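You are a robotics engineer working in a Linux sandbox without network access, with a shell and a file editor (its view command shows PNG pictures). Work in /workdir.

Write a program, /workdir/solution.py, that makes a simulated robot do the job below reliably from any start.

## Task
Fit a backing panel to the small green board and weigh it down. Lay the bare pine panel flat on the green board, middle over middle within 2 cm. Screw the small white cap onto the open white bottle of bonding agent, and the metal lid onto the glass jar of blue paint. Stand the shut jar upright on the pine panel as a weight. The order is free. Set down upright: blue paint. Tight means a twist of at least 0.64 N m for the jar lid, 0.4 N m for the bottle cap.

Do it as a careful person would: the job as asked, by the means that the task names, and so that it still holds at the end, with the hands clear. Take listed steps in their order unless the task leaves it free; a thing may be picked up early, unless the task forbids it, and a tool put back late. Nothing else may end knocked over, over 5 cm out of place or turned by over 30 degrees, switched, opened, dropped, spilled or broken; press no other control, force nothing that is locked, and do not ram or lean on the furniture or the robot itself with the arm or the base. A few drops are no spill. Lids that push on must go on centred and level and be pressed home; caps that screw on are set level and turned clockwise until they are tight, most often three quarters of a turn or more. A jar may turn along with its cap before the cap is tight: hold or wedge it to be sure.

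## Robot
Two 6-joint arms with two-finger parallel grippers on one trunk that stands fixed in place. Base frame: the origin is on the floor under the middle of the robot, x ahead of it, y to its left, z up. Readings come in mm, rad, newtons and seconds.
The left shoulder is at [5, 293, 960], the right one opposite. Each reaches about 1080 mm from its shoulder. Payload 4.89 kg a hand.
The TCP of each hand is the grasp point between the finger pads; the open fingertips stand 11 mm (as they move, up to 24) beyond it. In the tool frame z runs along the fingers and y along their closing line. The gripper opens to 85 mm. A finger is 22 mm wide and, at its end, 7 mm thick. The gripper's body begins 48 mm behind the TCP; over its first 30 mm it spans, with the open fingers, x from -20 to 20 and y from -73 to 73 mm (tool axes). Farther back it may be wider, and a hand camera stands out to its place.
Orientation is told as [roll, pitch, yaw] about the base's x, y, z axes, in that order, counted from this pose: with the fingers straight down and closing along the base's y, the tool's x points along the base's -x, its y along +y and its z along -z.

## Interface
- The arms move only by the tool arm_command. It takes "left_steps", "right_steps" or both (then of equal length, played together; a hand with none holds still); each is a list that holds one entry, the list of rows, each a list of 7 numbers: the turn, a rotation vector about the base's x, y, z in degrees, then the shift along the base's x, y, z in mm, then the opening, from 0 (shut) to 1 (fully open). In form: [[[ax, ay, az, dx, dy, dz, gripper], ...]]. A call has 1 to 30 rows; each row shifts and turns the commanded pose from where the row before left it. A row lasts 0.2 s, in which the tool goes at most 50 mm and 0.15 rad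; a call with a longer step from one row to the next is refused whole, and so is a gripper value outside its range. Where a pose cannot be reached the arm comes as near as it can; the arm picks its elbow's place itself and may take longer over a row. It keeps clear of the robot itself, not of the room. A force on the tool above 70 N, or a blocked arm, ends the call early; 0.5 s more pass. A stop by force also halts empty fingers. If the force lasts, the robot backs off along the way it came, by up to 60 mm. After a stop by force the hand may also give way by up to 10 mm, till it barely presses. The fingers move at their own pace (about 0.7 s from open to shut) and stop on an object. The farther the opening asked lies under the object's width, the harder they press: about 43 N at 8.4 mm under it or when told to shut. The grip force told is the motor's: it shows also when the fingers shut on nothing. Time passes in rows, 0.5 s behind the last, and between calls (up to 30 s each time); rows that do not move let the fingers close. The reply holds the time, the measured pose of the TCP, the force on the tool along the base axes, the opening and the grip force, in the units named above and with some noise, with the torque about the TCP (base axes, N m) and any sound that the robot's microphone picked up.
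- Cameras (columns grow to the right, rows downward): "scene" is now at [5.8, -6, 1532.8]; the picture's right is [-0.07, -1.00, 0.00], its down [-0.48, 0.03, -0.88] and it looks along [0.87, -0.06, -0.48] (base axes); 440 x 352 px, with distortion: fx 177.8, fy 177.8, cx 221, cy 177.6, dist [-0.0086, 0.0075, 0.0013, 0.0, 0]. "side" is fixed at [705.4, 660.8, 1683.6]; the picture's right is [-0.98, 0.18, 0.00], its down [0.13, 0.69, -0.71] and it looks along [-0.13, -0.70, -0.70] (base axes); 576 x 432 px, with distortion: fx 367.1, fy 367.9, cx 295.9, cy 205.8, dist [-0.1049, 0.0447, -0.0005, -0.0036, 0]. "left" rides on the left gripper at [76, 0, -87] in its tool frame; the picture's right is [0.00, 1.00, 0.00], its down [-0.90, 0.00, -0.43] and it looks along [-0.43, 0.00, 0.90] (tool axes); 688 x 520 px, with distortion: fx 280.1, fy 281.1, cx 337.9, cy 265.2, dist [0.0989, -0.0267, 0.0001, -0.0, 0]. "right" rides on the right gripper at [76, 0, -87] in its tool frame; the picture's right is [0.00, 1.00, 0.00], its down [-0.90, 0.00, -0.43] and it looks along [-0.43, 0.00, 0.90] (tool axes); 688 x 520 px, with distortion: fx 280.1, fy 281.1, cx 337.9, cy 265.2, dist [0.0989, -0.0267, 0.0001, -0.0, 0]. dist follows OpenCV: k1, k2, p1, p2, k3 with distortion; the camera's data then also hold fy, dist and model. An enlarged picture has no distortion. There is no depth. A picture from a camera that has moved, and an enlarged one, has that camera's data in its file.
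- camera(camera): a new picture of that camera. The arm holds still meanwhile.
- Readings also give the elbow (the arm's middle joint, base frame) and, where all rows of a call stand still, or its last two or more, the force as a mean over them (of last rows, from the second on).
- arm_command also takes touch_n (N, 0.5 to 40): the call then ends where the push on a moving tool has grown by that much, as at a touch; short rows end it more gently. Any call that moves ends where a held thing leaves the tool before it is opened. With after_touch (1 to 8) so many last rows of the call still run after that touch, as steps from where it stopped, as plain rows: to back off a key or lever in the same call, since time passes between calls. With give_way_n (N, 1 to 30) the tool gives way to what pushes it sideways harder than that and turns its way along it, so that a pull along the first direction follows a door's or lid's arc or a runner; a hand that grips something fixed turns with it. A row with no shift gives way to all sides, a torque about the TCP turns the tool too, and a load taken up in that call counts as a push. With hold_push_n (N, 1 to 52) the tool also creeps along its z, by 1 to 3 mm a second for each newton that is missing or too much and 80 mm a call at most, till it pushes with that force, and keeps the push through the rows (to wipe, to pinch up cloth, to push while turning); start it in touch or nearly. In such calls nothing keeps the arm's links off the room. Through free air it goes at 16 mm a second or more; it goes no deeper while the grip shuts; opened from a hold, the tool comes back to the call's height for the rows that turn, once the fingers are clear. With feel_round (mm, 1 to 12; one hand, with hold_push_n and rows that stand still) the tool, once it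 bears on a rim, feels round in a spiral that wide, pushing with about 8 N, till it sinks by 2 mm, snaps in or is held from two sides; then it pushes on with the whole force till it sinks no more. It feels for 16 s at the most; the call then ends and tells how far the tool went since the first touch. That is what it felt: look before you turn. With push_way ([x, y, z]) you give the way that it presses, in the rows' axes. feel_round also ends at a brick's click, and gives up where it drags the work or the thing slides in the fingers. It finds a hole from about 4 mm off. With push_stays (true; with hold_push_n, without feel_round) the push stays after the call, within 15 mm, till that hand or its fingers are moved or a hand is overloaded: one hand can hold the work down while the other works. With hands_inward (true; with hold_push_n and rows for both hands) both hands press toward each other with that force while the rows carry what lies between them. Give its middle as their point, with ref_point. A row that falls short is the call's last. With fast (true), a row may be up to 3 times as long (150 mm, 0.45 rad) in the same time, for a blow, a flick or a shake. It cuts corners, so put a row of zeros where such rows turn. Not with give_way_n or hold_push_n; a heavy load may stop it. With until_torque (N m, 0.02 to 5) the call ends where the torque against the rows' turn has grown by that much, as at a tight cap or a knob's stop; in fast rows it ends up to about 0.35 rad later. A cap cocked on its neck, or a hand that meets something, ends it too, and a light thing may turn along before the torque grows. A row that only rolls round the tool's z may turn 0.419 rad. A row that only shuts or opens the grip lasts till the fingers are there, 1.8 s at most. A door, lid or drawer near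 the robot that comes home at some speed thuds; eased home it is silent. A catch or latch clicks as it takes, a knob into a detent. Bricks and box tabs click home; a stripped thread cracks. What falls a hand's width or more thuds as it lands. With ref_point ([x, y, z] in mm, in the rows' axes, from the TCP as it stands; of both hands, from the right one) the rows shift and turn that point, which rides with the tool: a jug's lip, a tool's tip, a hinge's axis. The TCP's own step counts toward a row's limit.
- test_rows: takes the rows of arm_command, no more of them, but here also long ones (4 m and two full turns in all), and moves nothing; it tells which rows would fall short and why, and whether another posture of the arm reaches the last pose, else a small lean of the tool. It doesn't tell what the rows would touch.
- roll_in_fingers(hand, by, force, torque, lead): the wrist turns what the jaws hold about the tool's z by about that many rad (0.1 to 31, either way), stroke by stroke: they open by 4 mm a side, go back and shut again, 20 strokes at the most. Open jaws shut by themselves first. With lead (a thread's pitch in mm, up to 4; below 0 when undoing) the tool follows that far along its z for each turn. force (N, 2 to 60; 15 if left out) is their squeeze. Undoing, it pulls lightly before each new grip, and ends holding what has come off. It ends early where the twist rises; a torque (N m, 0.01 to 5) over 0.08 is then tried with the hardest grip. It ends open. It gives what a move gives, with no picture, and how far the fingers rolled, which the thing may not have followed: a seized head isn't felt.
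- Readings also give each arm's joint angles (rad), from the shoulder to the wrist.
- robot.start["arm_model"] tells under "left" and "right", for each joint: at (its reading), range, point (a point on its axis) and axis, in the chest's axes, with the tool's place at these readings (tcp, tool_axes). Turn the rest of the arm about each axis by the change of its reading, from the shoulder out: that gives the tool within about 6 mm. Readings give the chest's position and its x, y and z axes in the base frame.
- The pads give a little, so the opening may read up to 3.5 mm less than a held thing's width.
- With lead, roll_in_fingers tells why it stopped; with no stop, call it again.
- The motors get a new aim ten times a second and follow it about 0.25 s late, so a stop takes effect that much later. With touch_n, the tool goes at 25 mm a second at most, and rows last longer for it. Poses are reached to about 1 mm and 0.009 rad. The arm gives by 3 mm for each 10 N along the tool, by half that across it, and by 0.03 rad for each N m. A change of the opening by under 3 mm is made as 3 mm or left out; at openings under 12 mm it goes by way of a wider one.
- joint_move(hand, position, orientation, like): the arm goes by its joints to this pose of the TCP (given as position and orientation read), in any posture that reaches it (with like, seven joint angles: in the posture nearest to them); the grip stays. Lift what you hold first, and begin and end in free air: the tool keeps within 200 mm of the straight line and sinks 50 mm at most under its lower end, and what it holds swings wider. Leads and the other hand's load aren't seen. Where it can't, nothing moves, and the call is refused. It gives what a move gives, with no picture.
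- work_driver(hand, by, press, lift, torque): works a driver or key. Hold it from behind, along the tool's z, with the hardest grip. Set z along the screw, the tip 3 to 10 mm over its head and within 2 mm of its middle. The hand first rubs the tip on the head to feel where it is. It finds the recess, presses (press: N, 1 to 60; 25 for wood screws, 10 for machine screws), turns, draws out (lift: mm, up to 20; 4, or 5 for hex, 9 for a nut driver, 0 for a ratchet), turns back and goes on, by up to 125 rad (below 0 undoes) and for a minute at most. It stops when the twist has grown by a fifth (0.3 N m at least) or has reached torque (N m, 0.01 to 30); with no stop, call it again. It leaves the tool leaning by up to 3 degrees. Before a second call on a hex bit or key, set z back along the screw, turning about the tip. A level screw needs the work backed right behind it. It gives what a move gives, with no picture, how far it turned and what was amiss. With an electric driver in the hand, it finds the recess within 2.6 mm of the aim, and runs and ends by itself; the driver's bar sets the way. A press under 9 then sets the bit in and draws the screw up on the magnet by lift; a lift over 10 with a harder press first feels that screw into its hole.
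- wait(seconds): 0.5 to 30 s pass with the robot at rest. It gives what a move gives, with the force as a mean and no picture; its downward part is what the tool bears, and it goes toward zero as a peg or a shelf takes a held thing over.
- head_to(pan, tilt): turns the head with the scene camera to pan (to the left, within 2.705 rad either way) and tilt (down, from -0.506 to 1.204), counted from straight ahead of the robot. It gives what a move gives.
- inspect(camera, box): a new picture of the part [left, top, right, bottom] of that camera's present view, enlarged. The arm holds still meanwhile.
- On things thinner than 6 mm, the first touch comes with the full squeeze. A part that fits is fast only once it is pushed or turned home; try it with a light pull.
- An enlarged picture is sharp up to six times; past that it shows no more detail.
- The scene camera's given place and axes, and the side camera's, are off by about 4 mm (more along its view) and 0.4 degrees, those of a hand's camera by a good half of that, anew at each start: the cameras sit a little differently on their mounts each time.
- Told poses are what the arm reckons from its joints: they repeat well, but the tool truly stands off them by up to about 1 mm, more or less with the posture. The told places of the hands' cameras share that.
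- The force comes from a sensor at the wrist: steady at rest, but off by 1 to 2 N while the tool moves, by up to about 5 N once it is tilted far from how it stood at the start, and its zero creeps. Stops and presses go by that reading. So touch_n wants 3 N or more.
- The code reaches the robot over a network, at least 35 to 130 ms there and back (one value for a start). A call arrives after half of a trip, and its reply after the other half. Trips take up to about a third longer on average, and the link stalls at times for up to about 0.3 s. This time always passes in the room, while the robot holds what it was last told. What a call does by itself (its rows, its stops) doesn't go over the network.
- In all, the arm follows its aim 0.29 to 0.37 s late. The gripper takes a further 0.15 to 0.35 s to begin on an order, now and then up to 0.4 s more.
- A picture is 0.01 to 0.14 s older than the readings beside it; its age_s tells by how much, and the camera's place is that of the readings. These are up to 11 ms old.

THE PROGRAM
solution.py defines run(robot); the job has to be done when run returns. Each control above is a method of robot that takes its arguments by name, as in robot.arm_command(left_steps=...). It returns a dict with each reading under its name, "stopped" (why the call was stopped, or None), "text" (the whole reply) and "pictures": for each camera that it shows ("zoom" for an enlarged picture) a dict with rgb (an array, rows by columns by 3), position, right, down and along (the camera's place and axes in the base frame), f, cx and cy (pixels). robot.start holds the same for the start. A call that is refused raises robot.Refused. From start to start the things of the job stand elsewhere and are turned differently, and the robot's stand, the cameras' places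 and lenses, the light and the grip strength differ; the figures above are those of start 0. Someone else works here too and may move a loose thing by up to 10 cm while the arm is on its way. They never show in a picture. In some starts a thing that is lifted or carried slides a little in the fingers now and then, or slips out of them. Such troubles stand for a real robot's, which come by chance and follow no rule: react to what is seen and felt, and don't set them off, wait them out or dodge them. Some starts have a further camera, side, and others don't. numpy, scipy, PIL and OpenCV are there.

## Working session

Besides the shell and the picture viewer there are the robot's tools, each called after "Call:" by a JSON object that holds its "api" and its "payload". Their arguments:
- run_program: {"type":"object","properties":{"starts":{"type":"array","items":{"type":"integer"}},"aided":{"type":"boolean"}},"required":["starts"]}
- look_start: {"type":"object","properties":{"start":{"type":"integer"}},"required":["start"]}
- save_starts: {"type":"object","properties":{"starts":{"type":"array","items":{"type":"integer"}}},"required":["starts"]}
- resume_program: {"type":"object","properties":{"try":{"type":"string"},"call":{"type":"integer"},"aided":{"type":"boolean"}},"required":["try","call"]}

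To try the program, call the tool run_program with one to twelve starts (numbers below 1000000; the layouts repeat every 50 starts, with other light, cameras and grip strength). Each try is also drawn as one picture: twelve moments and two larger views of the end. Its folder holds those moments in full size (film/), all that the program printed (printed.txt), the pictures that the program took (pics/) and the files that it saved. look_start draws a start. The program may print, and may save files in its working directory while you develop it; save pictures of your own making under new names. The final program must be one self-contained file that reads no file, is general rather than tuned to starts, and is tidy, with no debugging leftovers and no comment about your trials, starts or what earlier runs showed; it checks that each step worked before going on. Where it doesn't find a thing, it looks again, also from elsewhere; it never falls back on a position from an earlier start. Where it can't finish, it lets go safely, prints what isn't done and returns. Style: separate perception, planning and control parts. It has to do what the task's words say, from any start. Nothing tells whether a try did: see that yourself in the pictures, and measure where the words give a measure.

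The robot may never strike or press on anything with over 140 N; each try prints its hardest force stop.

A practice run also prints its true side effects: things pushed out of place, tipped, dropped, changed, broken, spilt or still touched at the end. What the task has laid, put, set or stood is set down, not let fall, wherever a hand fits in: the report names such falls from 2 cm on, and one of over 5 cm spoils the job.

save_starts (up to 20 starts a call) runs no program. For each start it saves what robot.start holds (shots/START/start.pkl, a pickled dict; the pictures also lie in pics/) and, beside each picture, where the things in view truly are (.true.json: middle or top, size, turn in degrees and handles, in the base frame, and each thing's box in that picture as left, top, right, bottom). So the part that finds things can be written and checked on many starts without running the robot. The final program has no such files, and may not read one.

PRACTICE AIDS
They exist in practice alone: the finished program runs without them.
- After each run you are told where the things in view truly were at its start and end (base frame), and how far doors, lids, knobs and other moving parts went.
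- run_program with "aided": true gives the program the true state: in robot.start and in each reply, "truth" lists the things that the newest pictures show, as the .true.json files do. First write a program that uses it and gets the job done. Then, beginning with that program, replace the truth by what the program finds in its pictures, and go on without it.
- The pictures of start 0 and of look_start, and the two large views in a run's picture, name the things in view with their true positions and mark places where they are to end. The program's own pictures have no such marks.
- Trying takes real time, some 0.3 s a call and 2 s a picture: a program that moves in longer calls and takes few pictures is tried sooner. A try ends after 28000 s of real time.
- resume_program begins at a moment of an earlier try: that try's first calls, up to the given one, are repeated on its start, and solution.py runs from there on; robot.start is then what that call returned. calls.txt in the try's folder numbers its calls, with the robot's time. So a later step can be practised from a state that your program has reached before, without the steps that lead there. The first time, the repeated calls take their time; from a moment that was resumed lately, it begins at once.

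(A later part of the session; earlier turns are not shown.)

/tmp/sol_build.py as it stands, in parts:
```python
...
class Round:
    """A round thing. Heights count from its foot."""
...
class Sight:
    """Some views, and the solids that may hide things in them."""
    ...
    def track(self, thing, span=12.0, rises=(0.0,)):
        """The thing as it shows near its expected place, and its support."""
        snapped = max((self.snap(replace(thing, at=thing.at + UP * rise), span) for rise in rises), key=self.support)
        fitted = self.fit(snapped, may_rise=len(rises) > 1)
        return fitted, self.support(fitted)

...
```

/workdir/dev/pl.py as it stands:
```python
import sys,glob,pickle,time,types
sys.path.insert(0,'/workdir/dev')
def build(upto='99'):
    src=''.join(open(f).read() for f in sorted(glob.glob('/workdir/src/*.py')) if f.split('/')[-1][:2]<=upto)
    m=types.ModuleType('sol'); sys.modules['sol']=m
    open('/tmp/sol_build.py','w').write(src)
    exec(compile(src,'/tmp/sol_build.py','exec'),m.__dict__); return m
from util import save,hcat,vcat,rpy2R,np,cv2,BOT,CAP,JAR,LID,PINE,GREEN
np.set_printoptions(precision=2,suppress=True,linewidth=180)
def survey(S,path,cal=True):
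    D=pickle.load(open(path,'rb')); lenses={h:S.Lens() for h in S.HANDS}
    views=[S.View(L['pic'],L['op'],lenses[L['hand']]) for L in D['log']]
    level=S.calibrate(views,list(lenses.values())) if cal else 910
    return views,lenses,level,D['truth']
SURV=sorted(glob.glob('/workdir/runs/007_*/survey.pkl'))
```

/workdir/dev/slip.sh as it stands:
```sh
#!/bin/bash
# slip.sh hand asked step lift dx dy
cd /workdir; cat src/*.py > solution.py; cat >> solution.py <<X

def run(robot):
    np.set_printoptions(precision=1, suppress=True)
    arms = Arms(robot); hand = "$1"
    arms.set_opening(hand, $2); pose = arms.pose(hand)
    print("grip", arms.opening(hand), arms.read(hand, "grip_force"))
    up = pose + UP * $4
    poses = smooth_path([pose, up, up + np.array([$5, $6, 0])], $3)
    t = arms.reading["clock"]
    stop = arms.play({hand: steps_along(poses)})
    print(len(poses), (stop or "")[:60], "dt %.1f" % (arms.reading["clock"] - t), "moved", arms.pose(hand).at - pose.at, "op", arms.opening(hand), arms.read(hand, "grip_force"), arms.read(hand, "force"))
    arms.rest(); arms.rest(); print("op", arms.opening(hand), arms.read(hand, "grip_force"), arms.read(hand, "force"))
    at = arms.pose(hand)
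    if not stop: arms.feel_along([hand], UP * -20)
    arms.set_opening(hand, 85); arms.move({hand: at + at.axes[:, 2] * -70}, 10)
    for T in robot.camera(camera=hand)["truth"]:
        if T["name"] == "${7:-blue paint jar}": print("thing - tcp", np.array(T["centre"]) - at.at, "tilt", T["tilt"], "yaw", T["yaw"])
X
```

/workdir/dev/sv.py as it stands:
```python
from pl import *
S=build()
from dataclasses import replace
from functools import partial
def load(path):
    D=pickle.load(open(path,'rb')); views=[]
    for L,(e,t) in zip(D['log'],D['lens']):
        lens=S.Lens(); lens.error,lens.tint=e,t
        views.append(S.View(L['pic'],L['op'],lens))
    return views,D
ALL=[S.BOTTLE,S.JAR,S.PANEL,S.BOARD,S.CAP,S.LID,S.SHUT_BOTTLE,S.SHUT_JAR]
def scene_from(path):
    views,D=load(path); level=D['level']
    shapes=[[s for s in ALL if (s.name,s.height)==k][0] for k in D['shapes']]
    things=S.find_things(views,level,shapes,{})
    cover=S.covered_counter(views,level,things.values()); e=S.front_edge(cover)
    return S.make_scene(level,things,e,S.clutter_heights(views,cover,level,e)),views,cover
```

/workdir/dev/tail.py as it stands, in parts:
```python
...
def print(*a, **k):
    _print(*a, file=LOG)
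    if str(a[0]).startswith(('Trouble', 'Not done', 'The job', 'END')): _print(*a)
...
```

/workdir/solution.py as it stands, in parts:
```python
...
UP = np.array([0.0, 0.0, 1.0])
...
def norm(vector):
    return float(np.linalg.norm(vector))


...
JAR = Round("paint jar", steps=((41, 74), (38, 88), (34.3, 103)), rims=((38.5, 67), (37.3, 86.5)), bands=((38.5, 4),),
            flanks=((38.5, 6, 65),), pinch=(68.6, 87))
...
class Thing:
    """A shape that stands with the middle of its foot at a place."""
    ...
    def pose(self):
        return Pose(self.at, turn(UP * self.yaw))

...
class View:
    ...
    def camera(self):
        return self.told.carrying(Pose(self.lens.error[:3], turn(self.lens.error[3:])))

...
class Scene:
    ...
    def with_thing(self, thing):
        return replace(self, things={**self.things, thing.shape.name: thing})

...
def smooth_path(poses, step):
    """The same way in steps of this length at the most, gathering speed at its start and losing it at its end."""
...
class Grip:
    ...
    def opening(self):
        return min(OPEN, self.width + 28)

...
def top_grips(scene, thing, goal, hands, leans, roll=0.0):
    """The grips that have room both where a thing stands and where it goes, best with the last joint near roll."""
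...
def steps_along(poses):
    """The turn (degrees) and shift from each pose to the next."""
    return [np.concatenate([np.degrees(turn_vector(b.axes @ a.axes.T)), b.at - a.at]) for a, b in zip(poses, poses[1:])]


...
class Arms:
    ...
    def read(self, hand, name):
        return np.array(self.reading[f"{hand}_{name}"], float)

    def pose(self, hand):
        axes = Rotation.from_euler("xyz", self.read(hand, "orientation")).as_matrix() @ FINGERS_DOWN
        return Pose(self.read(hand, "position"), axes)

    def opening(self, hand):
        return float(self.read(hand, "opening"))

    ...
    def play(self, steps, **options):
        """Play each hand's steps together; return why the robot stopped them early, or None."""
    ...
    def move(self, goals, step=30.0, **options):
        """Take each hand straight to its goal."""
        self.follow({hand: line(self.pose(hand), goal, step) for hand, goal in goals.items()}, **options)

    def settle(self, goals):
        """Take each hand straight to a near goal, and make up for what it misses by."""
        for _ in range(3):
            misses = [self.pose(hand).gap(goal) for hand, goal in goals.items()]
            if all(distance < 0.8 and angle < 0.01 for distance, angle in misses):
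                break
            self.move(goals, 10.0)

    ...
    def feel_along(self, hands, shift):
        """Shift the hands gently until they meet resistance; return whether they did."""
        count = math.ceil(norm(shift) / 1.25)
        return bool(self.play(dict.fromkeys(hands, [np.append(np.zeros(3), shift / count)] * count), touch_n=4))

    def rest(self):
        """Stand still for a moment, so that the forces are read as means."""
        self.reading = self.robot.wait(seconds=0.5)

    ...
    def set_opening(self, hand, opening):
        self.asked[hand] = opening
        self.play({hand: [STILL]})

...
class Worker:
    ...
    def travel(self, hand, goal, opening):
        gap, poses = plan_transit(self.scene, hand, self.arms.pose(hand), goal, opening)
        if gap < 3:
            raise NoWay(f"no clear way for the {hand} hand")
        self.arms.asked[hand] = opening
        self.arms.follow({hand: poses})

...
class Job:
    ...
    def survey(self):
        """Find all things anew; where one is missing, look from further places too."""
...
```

Call:
{"api": "resume_program", "payload": {"try": "020_start24", "call": 52, "aided": true}}

```text
start 24: the program ran to its end; ended at 123 s after 8 calls; force stops 0; side effects: none; picture: runs/023_start24/film.png
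truly, at the start (base frame, mm): pine sample board middle [670.0, -150.0, 994.0], turned 180.0 degrees; green sample board middle [610.0, 399.0, 919.0], turned 179.0 degrees; spare bonding agent bottle middle [771.0, -279.0, 976.0], turned -68.0 degrees; blue paint jar middle [955.0, 73.0, 961.0], turned 64.0 degrees; wax polish tin middle [670.0, -150.0, 945.0], turned 180.0 degrees
truly, at the end (base frame, mm): pine sample board middle [612.0, 400.0, 938.0], turned 179.0 degrees; green sample board middle [610.0, 399.0, 919.0], turned 179.0 degrees; spare bonding agent bottle middle [771.0, -279.0, 976.0], turned -68.0 degrees; blue paint jar middle [725.0, -51.0, 961.0], turned 64.0 degrees; wax polish tin lid middle [670.0, -150.0, 983.0], turned 180.0 degrees; wax polish tin middle [670.0, -150.0, 945.0], turned 180.0 degrees; bottle cap middle [650.0, 50.0, 918.0], turned 180.0 degrees; jar lid middle [630.0, 250.0, 917.0], turned 180.0 degrees; hand brush middle [1058.0, 69.0, 949.0], turned -88.0 degrees
truly, parts that move: top right counter drawer slides from 0 (shut) to 475 (open) mm: 0 at the start, 0 to 0 on the way, 0 at the end; desk fan speed dial turns from 0 (shut) to 120 (open) degrees: 0 at the start, 0 to 0 on the way, 0 at the end
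grip 66.4 33.3
23  dt 5.2 moved [-229.8 -124.3   12.1] op 66.4 33.7 [-0.2  0.2 -6.8]
op 66.4 33.6 [-0.5  0.2 -6.8]
thing - tcp [  4.2  -0.6 -69.1] tilt 0 yaw 64.0
```

```bash
cd /workdir; dev/slip.sh left 0 16 13 -230 -124
```

```text
(no output)
```

Call:
{"api": "resume_program", "payload": {"try": "020_start24", "call": 52, "aided": true}}

```text
start 24: the program ran to its end; ended at 123 s after 8 calls; force stops 0; side effects: none; picture: runs/024_start24/film.png
truly, at the start (base frame, mm): pine sample board middle [670.0, -150.0, 994.0], turned 180.0 degrees; green sample board middle [610.0, 399.0, 919.0], turned 179.0 degrees; spare bonding agent bottle middle [771.0, -279.0, 976.0], turned -68.0 degrees; blue paint jar middle [955.0, 73.0, 961.0], turned 64.0 degrees; wax polish tin middle [670.0, -150.0, 945.0], turned 180.0 degrees
truly, at the end (base frame, mm): pine sample board middle [612.0, 400.0, 938.0], turned 179.0 degrees; green sample board middle [610.0, 399.0, 919.0], turned 179.0 degrees; spare bonding agent bottle middle [771.0, -279.0, 976.0], turned -68.0 degrees; blue paint jar middle [725.0, -51.0, 961.0], turned 64.0 degrees; wax polish tin lid middle [670.0, -150.0, 983.0], turned 180.0 degrees; wax polish tin middle [670.0, -150.0, 945.0], turned 180.0 degrees; bottle cap middle [650.0, 50.0, 918.0], turned 180.0 degrees; jar lid middle [630.0, 250.0, 917.0], turned 180.0 degrees; hand brush middle [1058.0, 69.0, 949.0], turned -88.0 degrees
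truly, parts that move: top right counter drawer slides from 0 (shut) to 475 (open) mm: 0 at the start, 0 to 0 on the way, 0 at the end; desk fan speed dial turns from 0 (shut) to 120 (open) degrees: 0 at the start, 0 to 0 on the way, 0 at the end
grip 66.4 37.3
23  dt 5.2 moved [-229.8 -124.3   12.1] op 66.4 37.7 [-0.2  0.3 -6.8]
op 66.4 37.6 [-0.5  0.2 -6.8]
thing - tcp [  4.2  -0.6 -69.1] tilt 0 yaw 64.0
```

```bash
cd /workdir; cat > dev/slip2.py <<'E'

import os
def run(robot):
    np.set_printoptions(precision=0, suppress=True)
    k = 0
    while True:
        try: os.mkdir(f'/tmp/slipctr/{k}'); break
        except FileExistsError: k += 1
    under, step, lift, leans = VARIANTS[k % len(VARIANTS)]
    print('variant', under, step, lift, leans)
    job = Job(robot); job.survey(); arms, w = job.arms, job.worker
    spots = [np.array([850, 120, job.level]), np.array([800, -120, job.level])]
    def true(hand):
        for T in robot.camera(camera=hand)["truth"]:
            if T["name"] == "blue paint jar": return T
    at, log, yaw = w.planned[JAR].at, '', None
    for n in range(N):
        thing = Thing(JAR, at); w.planned = w.planned.with_thing(thing); goal = spots[int(norm(at - spots[0]) < norm(at - spots[1]))]
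        grips = top_grips(w.scene, thing, goal, ['left'], leans) or top_grips(w.scene, thing, goal, ['left'], [30, 45])
        grip = grips[0]; hand = grip.hand
        w.travel(hand, grip.pose + grip.back, 85); arms.move({hand: grip.pose}, 10.0); arms.settle({hand: grip.pose})
        arms.set_opening(hand, max(0, 68.6 - under)); pose = arms.pose(hand)
        up = pose + UP * lift
        poses = smooth_path([pose, up, up + (goal - at)], step)
        stop = arms.play({hand: steps_along(poses)}); op = arms.opening(hand)
        here = arms.pose(hand); arms.rest(); F = arms.read(hand, 'force'); g = arms.read(hand, 'grip_force'); op2 = arms.opening(hand)
        if not stop: arms.feel_along([hand], UP * -20); arms.move({hand: arms.pose(hand) + UP * -4})
        dz = arms.pose(hand).at[2] - pose.at[2]
        arms.set_opening(hand, 72); arms.set_opening(hand, 85); arms.move({hand: arms.pose(hand) + grip.back}, 15)
        T = true(hand)
        if T is None or T['tilt'] > 20: print('LOST', T); break
        new = np.array([*T['centre'][:2], job.level]); rel = (new - at - (here.at - pose.at))[:2]
        dy = 0 if yaw is None else T['yaw'] - yaw; yaw = T['yaw']
        if stop or norm(rel) > 6 or abs(dz) > 2.5:
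            print(n, (stop or '')[11:17], 'went %.0f' % norm((here.at - pose.at)[:2]), 'op', op, op2, 'g', g, 'Fz', F[2], 'dz %.0f' % dz, 'rel', rel, 'dyaw', dy)
        at = new
N = 24
VARIANTS = [(100, 16, 13, [45]), (5, 16, 13, [45]), (100, 16, 13, [15]), (5, 16, 13, [15])]
E
rm -rf /tmp/slipctr; mkdir -m 777 /tmp/slipctr; cat src/*.py dev/slip2.py > solution.py
```

```text
(no output)
```

Call:
{"api": "run_program", "payload": {"starts": [24,24,24,24], "aided": true}}

```text
start 24: the program ran to its end; ended at 537 s after 275 calls; force stops 0; side effects: none; picture: runs/025_start24/film.png
truly, at the start (base frame, mm): pine sample board middle [670.0, -150.0, 994.0], turned 180.0 degrees; green sample board middle [610.0, 399.0, 919.0], turned 179.0 degrees; spare bonding agent bottle middle [771.0, -279.0, 976.0], turned -68.0 degrees; blue paint jar middle [955.0, 73.0, 961.0], turned 64.0 degrees; wax polish tin middle [670.0, -150.0, 945.0], turned 180.0 degrees
truly, at the end (base frame, mm): pine sample board middle [670.0, -150.0, 994.0], turned 180.0 degrees; green sample board middle [610.0, 399.0, 919.0], turned 179.0 degrees; spare bonding agent bottle middle [771.0, -279.0, 976.0], turned -68.0 degrees; blue paint jar middle [851.0, 120.0, 961.0], turned -150.0 degrees; bottle cap middle [650.0, 50.0, 918.0], turned 180.0 degrees; jar lid middle [630.0, 250.0, 917.0], turned 180.0 degrees; hand brush middle [1058.0, 69.0, 949.0], turned -88.0 degrees; grey mixing cup middle [858.0, 370.0, 948.0], turned 180.0 degrees; wax polish tin middle [670.0, -150.0, 945.0], turned 180.0 degrees; funnel middle [1048.0, 330.0, 972.0], turned 180.0 degrees; top right counter drawer middle [786.0, 390.0, 779.0], slid to 0.0 (shut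 0.0, open 475.0); cleaner spray bottle middle [1038.0, 480.0, 1022.0], turned -90.0 degrees
truly, parts that move: desk fan vanes turns from 0 (shut) to 180 (open) degrees: 0 at the start, 0 to 0 on the way, 0 at the end; desk fan speed dial turns from 0 (shut) to 120 (open) degrees: 0 at the start, 0 to 0 on the way, 0 at the end; top right counter drawer slides from 0 (shut) to 475 (open) mm: 0 at the start, 0 to 0 on the way, 0 at the end; cleaner spray bottle trigger turns from 0 (shut) to 20 (open) degrees: -0 at the start, -0 to -0 on the way, -0 at the end
variant 100 16 13 [45]
1  went 245 op 65.5 65.5 g 34.5 Fz -7.3 dz 5 rel [-0.  0.] dyaw -4.0
2 row 12 went 126 op 2.7 2.7 g 33.1 Fz -2.2 dz 14 rel [-3. 32.] dyaw 31.0
7 row 8  went 75 op 10.1 3.1 g 33.4 Fz 0.9 dz 14 rel [-6. 48.] dyaw 32.0
8 row 7  went 60 op 16.0 6.1 g 37.2 Fz -1.8 dz 13 rel [21. -7.] dyaw 48.0
13 row 8  went 65 op 3.1 3.1 g 34.2 Fz 0.7 dz 15 rel [-10.  48.] dyaw -319.0
14  went 227 op 65.5 65.5 g 35.3 Fz -7.4 dz 4 rel [1. 1.] dyaw -1.0
23  went 245 op 65.5 65.5 g 37.9 Fz -6.9 dz 4 rel [ 0. -0.] dyaw -1.0
```

Call:
{"api": "run_program", "payload": {"starts": [74,124,174,224,274,324], "aided": true}}

```text
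start 74: the program ran to its end; ended at 572 s after 286 calls; force stops 0; side effects: none; picture: runs/026_start74/film.png
truly, at the start (base frame, mm): pine sample board middle [670.0, -150.0, 994.0], turned 180.0 degrees; green sample board middle [610.0, 399.0, 919.0], turned 179.0 degrees; spare bonding agent bottle middle [771.0, -279.0, 976.0], turned -68.0 degrees; blue paint jar middle [955.0, 73.0, 961.0], turned 64.0 degrees; jar lid middle [630.0, 250.0, 917.0], turned 180.0 degrees; bottle cap middle [650.0, 50.0, 918.0], turned 180.0 degrees
truly, at the end (base frame, mm): pine sample board middle [670.0, -150.0, 994.0], turned 180.0 degrees; green sample board middle [610.0, 399.0, 919.0], turned 179.0 degrees; spare bonding agent bottle middle [771.0, -279.0, 976.0], turned -68.0 degrees; blue paint jar middle [850.0, 121.0, 961.0], turned 64.0 degrees; bottle cap middle [650.0, 50.0, 918.0], turned 180.0 degrees; hand brush middle [1058.0, 69.0, 949.0], turned -88.0 degrees; grey mixing cup middle [858.0, 370.0, 948.0], turned 180.0 degrees; jar lid middle [630.0, 250.0, 917.0], turned 180.0 degrees; funnel middle [1048.0, 330.0, 972.0], turned 180.0 degrees; wax polish tin middle [670.0, -150.0, 945.0], turned 180.0 degrees; top right counter drawer middle [786.0, 390.0, 779.0], slid to 0.0 (shut 0.0, open 475.0); cleaner spray bottle middle [1038.0, 480.0, 1022.0], turned -90.0 degrees
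truly, parts that move: desk fan vanes turns from 0 (shut) to 180 (open) degrees: 0 at the start, 0 to 0 on the way, 0 at the end; desk fan speed dial turns from 0 (shut) to 120 (open) degrees: 0 at the start, 0 to 0 on the way, 0 at the end; top right counter drawer slides from 0 (shut) to 475 (open) mm: 0 at the start, 0 to 0 on the way, 0 at the end; cleaner spray bottle trigger turns from 0 (shut) to 20 (open) degrees: -0 at the start, -0 to -0 on the way, -0 at the end
variant 100 16 13 [15]

start 124: the program ran to its end; ended at 520 s after 285 calls; force stops 0; side effects: none; picture: runs/026_start124/film.png
truly, at the start (base frame, mm): pine sample board middle [670.0, -150.0, 994.0], turned 180.0 degrees; green sample board middle [610.0, 399.0, 919.0], turned 179.0 degrees; spare bonding agent bottle middle [771.0, -279.0, 976.0], turned -68.0 degrees; blue paint jar middle [955.0, 73.0, 961.0], turned 64.0 degrees
truly, at the end (base frame, mm): pine sample board middle [670.0, -150.0, 994.0], turned 180.0 degrees; green sample board middle [610.0, 399.0, 919.0], turned 179.0 degrees; spare bonding agent bottle middle [771.0, -279.0, 976.0], turned -68.0 degrees; blue paint jar middle [851.0, 121.0, 961.0], turned 26.0 degrees; bottle cap middle [650.0, 50.0, 918.0], turned 180.0 degrees; hand brush middle [1058.0, 69.0, 949.0], turned -88.0 degrees; grey mixing cup middle [858.0, 370.0, 948.0], turned 180.0 degrees; jar lid middle [630.0, 250.0, 917.0], turned 180.0 degrees; funnel middle [1048.0, 330.0, 972.0], turned 180.0 degrees; wax polish tin middle [670.0, -150.0, 945.0], turned 180.0 degrees; top right counter drawer middle [786.0, 390.0, 779.0], slid to 0.0 (shut 0.0, open 475.0); cleaner spray bottle middle [1038.0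, 480.0, 1022.0], turned -90.0 degrees
truly, parts that move: desk fan vanes turns from 0 (shut) to 180 (open) degrees: 0 at the start, 0 to 0 on the way, 0 at the end; desk fan speed dial turns from 0 (shut) to 120 (open) degrees: 0 at the start, 0 to 0 on the way, 0 at the end; top right counter drawer slides from 0 (shut) to 475 (open) mm: 0 at the start, 0 to 0 on the way, 0 at the end; cleaner spray bottle trigger turns from 0 (shut) to 20 (open) degrees: -0 at the start, -0 to -0 on the way, -0 at the end
variant 100 16 13 [15]
7  went 244 op 65.6 65.6 g 44.0 Fz 3.7 dz 13 rel [ 0. -2.] dyaw -4.0
11 row 14 went 150 op 5.9 5.7 g 42.6 Fz 0.4 dz 15 rel [15. 30.] dyaw 6.0
21 row 8  went 71 op 5.7 5.7 g 42.2 Fz 0.3 dz 13 rel [-16. -32.] dyaw -25.0
22 row 8  went 76 op 15.9 5.7 g 43.8 Fz 2.0 dz 14 rel [-18. -36.] dyaw -15.0

start 174: the program ran to its end; ended at 551 s after 288 calls; force stops 0; side effects: none; picture: runs/026_start174/film.png
truly, at the start (base frame, mm): pine sample board middle [670.0, -150.0, 994.0], turned 180.0 degrees; green sample board middle [610.0, 399.0, 919.0], turned 179.0 degrees; spare bonding agent bottle middle [771.0, -279.0, 976.0], turned -68.0 degrees; blue paint jar middle [955.0, 73.0, 961.0], turned 64.0 degrees; wax polish tin middle [670.0, -150.0, 945.0], turned 180.0 degrees; desk fan vanes middle [858.0, -464.0, 1175.0], turned to 0.0 degrees (shut 0.0, open 180.0); jar lid middle [630.0, 250.0, 917.0], turned 180.0 degrees; bottle cap middle [650.0, 50.0, 918.0], turned 180.0 degrees
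truly, at the end (base frame, mm): pine sample board middle [670.0, -150.0, 994.0], turned 180.0 degrees; green sample board middle [610.0, 399.0, 919.0], turned 179.0 degrees; spare bonding agent bottle middle [771.0, -279.0, 976.0], turned -68.0 degrees; blue paint jar middle [849.0, 121.0, 961.0], turned 60.0 degrees; bottle cap middle [650.0, 50.0, 918.0], turned 180.0 degrees; hand brush middle [1058.0, 69.0, 949.0], turned -88.0 degrees; grey mixing cup middle [858.0, 370.0, 948.0], turned 180.0 degrees; jar lid middle [630.0, 250.0, 917.0], turned 180.0 degrees; funnel middle [1048.0, 330.0, 972.0], turned 180.0 degrees; wax polish tin middle [670.0, -150.0, 945.0], turned 180.0 degrees; top right counter drawer middle [786.0, 390.0, 779.0], slid to 0.0 (shut 0.0, open 475.0); cleaner spray bottle middle [1038.0, 480.0, 1022.0], turned -90.0 degrees; cleaner spray bottle trigger middle [1038.0, 510.0, 1090.0], turned to -0.0 degrees (shut 0.0, open 20.0)
truly, parts that move: desk fan vanes turns from 0 (shut) to 180 (open) degrees: 0 at the start, 0 to 0 on the way, 0 at the end; desk fan speed dial turns from 0 (shut) to 120 (open) degrees: 0 at the start, 0 to 0 on the way, 0 at the end; top right counter drawer slides from 0 (shut) to 475 (open) mm: 0 at the start, 0 to 0 on the way, 0 at the end; cleaner spray bottle trigger turns from 0 (shut) to 20 (open) degrees: -0 at the start, -0 to -0 on the way, -0 at the end
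variant 5 16 13 [15]

start 224: the program ran to its end; ended at 548 s after 284 calls; force stops 0; side effects: none; picture: runs/026_start224/film.png
truly, at the start (base frame, mm): pine sample board middle [670.0, -150.0, 994.0], turned 180.0 degrees; green sample board middle [610.0, 399.0, 919.0], turned 179.0 degrees; spare bonding agent bottle middle [771.0, -279.0, 976.0], turned -68.0 degrees; blue paint jar middle [955.0, 73.0, 961.0], turned 64.0 degrees; wax polish tin middle [670.0, -150.0, 945.0], turned 180.0 degrees; jar lid middle [630.0, 250.0, 917.0], turned 180.0 degrees; bottle cap middle [650.0, 50.0, 918.0], turned 180.0 degrees
truly, at the end (base frame, mm): pine sample board middle [670.0, -150.0, 994.0], turned 180.0 degrees; green sample board middle [610.0, 399.0, 919.0], turned 179.0 degrees; spare bonding agent bottle middle [771.0, -279.0, 976.0], turned -68.0 degrees; blue paint jar middle [848.0, 120.0, 961.0], turned 60.0 degrees; bottle cap middle [650.0, 50.0, 918.0], turned 180.0 degrees; jar lid middle [630.0, 250.0, 917.0], turned 180.0 degrees; hand brush middle [1058.0, 69.0, 949.0], turned -88.0 degrees; grey mixing cup middle [858.0, 370.0, 948.0], turned 180.0 degrees; wax polish tin middle [670.0, -150.0, 945.0], turned 180.0 degrees; funnel middle [1048.0, 330.0, 972.0], turned 180.0 degrees; top right counter drawer middle [786.0, 390.0, 779.0], slid to 0.0 (shut 0.0, open 475.0); cleaner spray bottle middle [1038.0, 480.0, 1022.0], turned -90.0 degrees
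truly, parts that move: desk fan vanes turns from 0 (shut) to 180 (open) degrees: 0 at the start, 0 to 0 on the way, 0 at the end; desk fan speed dial turns from 0 (shut) to 120 (open) degrees: 0 at the start, 0 to 0 on the way, 0 at the end; top right counter drawer slides from 0 (shut) to 475 (open) mm: 0 at the start, 0 to 0 on the way, 0 at the end; cleaner spray bottle trigger turns from 0 (shut) to 20 (open) degrees: -0 at the start, -0 to -0 on the way, -0 at the end
variant 5 16 13 [45]
6  went 244 op 65.5 65.5 g 18.2 Fz -5.1 dz 9 rel [ 1. -2.] dyaw -1.0
7  went 246 op 65.5 65.5 g 18.2 Fz 4.5 dz 14 rel [-4. -1.] dyaw 7.0
11  went 245 op 66.4 66.4 g 18.8 Fz -5.2 dz 6 rel [1. 0.] dyaw -4.0
22  went 243 op 65.5 65.5 g 16.3 Fz -5.4 dz 5 rel [ 0. -0.] dyaw 2.0

start 274: the program ran to its end; ended at 538 s after 284 calls; force stops 0; side effects: none; picture: runs/026_start274/film.png
truly, at the start (base frame, mm): pine sample board middle [670.0, -150.0, 994.0], turned 180.0 degrees; green sample board middle [610.0, 399.0, 919.0], turned 179.0 degrees; spare bonding agent bottle middle [771.0, -279.0, 976.0], turned -68.0 degrees; blue paint jar middle [955.0, 73.0, 961.0], turned 64.0 degrees; jar lid middle [630.0, 250.0, 917.0], turned 180.0 degrees; bottle cap middle [650.0, 50.0, 918.0], turned 180.0 degrees; wax polish tin middle [670.0, -150.0, 945.0], turned 180.0 degrees
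truly, at the end (base frame, mm): pine sample board middle [670.0, -150.0, 994.0], turned 180.0 degrees; green sample board middle [610.0, 399.0, 919.0], turned 179.0 degrees; spare bonding agent bottle middle [771.0, -279.0, 976.0], turned -68.0 degrees; blue paint jar middle [800.0, -121.0, 961.0], turned 90.0 degrees; wax polish tin middle [670.0, -150.0, 945.0], turned 180.0 degrees; bottle cap middle [650.0, 50.0, 918.0], turned 180.0 degrees; desk fan speed dial middle [858.0, -435.0, 957.0], turned to 0.0 degrees (shut 0.0, open 120.0); desk fan vanes middle [858.0, -464.0, 1175.0], turned to 0.0 degrees (shut 0.0, open 180.0); hand brush middle [1058.0, 69.0, 949.0], turned -88.0 degrees; desk fan cord middle [1017.0, -371.0, 935.0]; desk fan middle [858.0, -505.0, 1109.0], turned 180.0 degrees; desk fan plug middle [1155.0, -260.0, 1100.0], turned -90.0 degrees; jar lid middle [630.0, 250.0, 917.0], turned 180.0 degrees
truly, parts that move: desk fan vanes turns from 0 (shut) to 180 (open) degrees: 0 at the start, 0 to 0 on the way, 0 at the end; desk fan speed dial turns from 0 (shut) to 120 (open) degrees: 0 at the start, 0 to 0 on the way, 0 at the end; top right counter drawer slides from 0 (shut) to 475 (open) mm: 0 at the start, 0 to 0 on the way, 0 at the end
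variant 5 16 13 [45]
2  went 245 op 65.6 65.6 g 18.6 Fz -4.9 dz 6 rel [ 1. -1.] dyaw -2.0
3  went 245 op 65.6 65.6 g 20.6 Fz -4.8 dz 9 rel [0. 1.] dyaw 0.0
4  went 245 op 65.6 65.6 g 19.7 Fz -5.3 dz 3 rel [ 0. -1.] dyaw 0.0
5  went 246 op 65.9 65.9 g 20.2 Fz 0.0 dz 14 rel [-4. -2.] dyaw 5.0
15  went 244 op 66.4 66.4 g 19.8 Fz -0.2 dz 14 rel [-3. -2.] dyaw 7.0
16 row 7  went 62 op 64.5 64.5 g 4.4 Fz 1.0 dz 15 rel [6. 4.] dyaw 8.0
18  went 245 op 65.9 65.9 g 20.9 Fz 3.9 dz 14 rel [-7. -2.] dyaw 11.0
20  went 246 op 65.6 65.6 g 17.0 Fz -3.9 dz 4 rel [ 0. -1.] dyaw 4.0

start 324: the program ran to its end; ended at 578 s after 288 calls; force stops 0; side effects: none; picture: runs/026_start324/film.png
truly, at the start (base frame, mm): pine sample board middle [670.0, -150.0, 994.0], turned 180.0 degrees; green sample board middle [610.0, 399.0, 919.0], turned 179.0 degrees; spare bonding agent bottle middle [771.0, -279.0, 976.0], turned -68.0 degrees; blue paint jar middle [955.0, 73.0, 961.0], turned 64.0 degrees; wax polish tin middle [670.0, -150.0, 945.0], turned 180.0 degrees
truly, at the end (base frame, mm): pine sample board middle [670.0, -150.0, 994.0], turned 180.0 degrees; green sample board middle [610.0, 399.0, 919.0], turned 179.0 degrees; spare bonding agent bottle middle [771.0, -279.0, 976.0], turned -68.0 degrees; blue paint jar middle [850.0, 121.0, 961.0], turned 61.0 degrees; bottle cap middle [650.0, 50.0, 918.0], turned 180.0 degrees; jar lid middle [630.0, 250.0, 917.0], turned 180.0 degrees; hand brush middle [1058.0, 69.0, 949.0], turned -88.0 degrees; grey mixing cup middle [858.0, 370.0, 948.0], turned 180.0 degrees; wax polish tin middle [670.0, -150.0, 945.0], turned 180.0 degrees; funnel middle [1048.0, 330.0, 972.0], turned 180.0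 degrees; top right counter drawer middle [786.0, 390.0, 779.0], slid to 0.0 (shut 0.0, open 475.0); cleaner spray bottle middle [1038.0, 480.0, 1022.0], turned -90.0 degrees
truly, parts that move: desk fan vanes turns from 0 (shut) to 180 (open) degrees: 0 at the start, 0 to 0 on the way, 0 at the end; desk fan speed dial turns from 0 (shut) to 120 (open) degrees: 0 at the start, 0 to 0 on the way, 0 at the end; top right counter drawer slides from 0 (shut) to 475 (open) mm: 0 at the start, 0 to 0 on the way, 0 at the end
variant 100 16 13 [45]
```

```bash
cd /workdir; rm -rf src_bak2; cp -r src src_bak2; cd dev; cat > t3.py <<'E'
from sv import *
for f,y in (('020_start24',-505),('020_start23',-555),('020_start20',-605),('018_start116',-655)):
  views,D=load(f'/workdir/runs/{f}/009_survey.pkl'); level=D['level']; o=[]
  for r in (102,105,108,111):
    for z in (4,10,16):
      sh=S.Round('fan',steps=((r,z),),rims=((r,z),),bands=(),flanks=(),pinch=())
      t,s=S.Sight(views).track(S.Thing(sh,np.array([858,y,level])),span=6)
      o.append((round(s,2),r,z,np.rint(t.at[:2]-[858,y]).tolist()))
  print(sorted(o)[::-1][:5])
E
python t3.py
```

```text
[(np.float64(0.79), 105, 16, [-4.0, 8.0]), (np.float64(0.79), 105, 10, [1.0, 4.0]), (np.float64(0.77), 108, 4, [5.0, -0.0]), (np.float64(0.75), 108, 10, [-2.0, 5.0]), (np.float64(0.7), 105, 4, [6.0, 0.0])]
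[(np.float64(0.85), 105, 10, [2.0, 1.0]), (np.float64(0.83), 108, 4, [4.0, -1.0]), (np.float64(0.82), 105, 16, [-4.0, 6.0]), (np.float64(0.79), 108, 10, [-2.0, 4.0]), (np.float64(0.79), 105, 4, [7.0, -5.0])]
[(np.float64(0.77), 105, 16, [-3.0, 8.0]), (np.float64(0.76), 105, 10, [2.0, 3.0]), (np.float64(0.75), 108, 10, [-1.0, 5.0]), (np.float64(0.75), 108, 4, [7.0, -1.0]), (np.float64(0.72), 105, 4, [8.0, -2.0])]
[(np.float64(0.81), 105, 10, [3.0, 3.0]), (np.float64(0.8), 108, 4, [9.0, -2.0]), (np.float64(0.8), 105, 16, [-3.0, 9.0]), (np.float64(0.78), 108, 10, [-1.0, 6.0]), (np.float64(0.77), 105, 4, [9.0, -3.0])]
```

```bash
cd /workdir; ls; ls src dev; wc -l src/*; cat dev/build.sh; cat dev/sub.py
```

```text
dev
pics
runs
shots
solution.py
src
src_bak1
src_bak2
start0
view
dev:
build.sh
c1.py
c2.py
c3.py
c4.py
c5.py
c6.py
e1.py
e2.py
e3.py
e4.py
e5.py
e6.py
e7.py
e8.py
e9.py
f1.py
f2.py
f3.py
f4.py
f5.py
fault1.py
k2.py
lay.py
lib.py
lk.py
lk2.py
lk3.py
m1.py
m2.py
mk.sh
mont.py
p1.py
p2.py
p3.py
p4.py
pl.py
r1.py
show.sh
slip.sh
slip2.py
steps.sh
sub.py
summ.py
sv.py
t1.py
t2.py
t3.py
t_kin.py
tail.py
util.py
v1.py

src:
00_head.py
10_geometry.py
15_things.py
20_view.py
21_calib.py
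22_find.py
23_room.py
30_scene.py
31_steps.py
40_arms.py
50_hands.py
60_job.py
   18 src/00_head.py
  178 src/10_geometry.py
  148 src/15_things.py
  141 src/20_view.py
   83 src/21_calib.py
  200 src/22_find.py
   46 src/23_room.py
  193 src/30_scene.py
  263 src/31_steps.py
  102 src/40_arms.py
  316 src/50_hands.py
  110 src/60_job.py
 1798 total
#!/bin/bash
# dev/build.sh [debug]  -> solution.py
cd /workdir; cat src/*.py > solution.py
if [ "$1" = debug ]; then cat dev/tail.py >> solution.py; fi
python -c "import ast;ast.parse(open('/workdir/solution.py').read())" && wc -l solution.py
def sub(path,*pairs):
    path='/workdir/src/'+path if not path.startswith('/') else path
    s=open(path).read()
    for a,b in pairs:
        if isinstance(a,tuple):
            i=s.index(a[0]); j=s.index(a[1],i) if a[1] else len(s); s=s[:i]+b+s[j:]
        else:
            assert a in s,(path,a); s=s.replace(a,b)
    open(path,'w').write(s)
```

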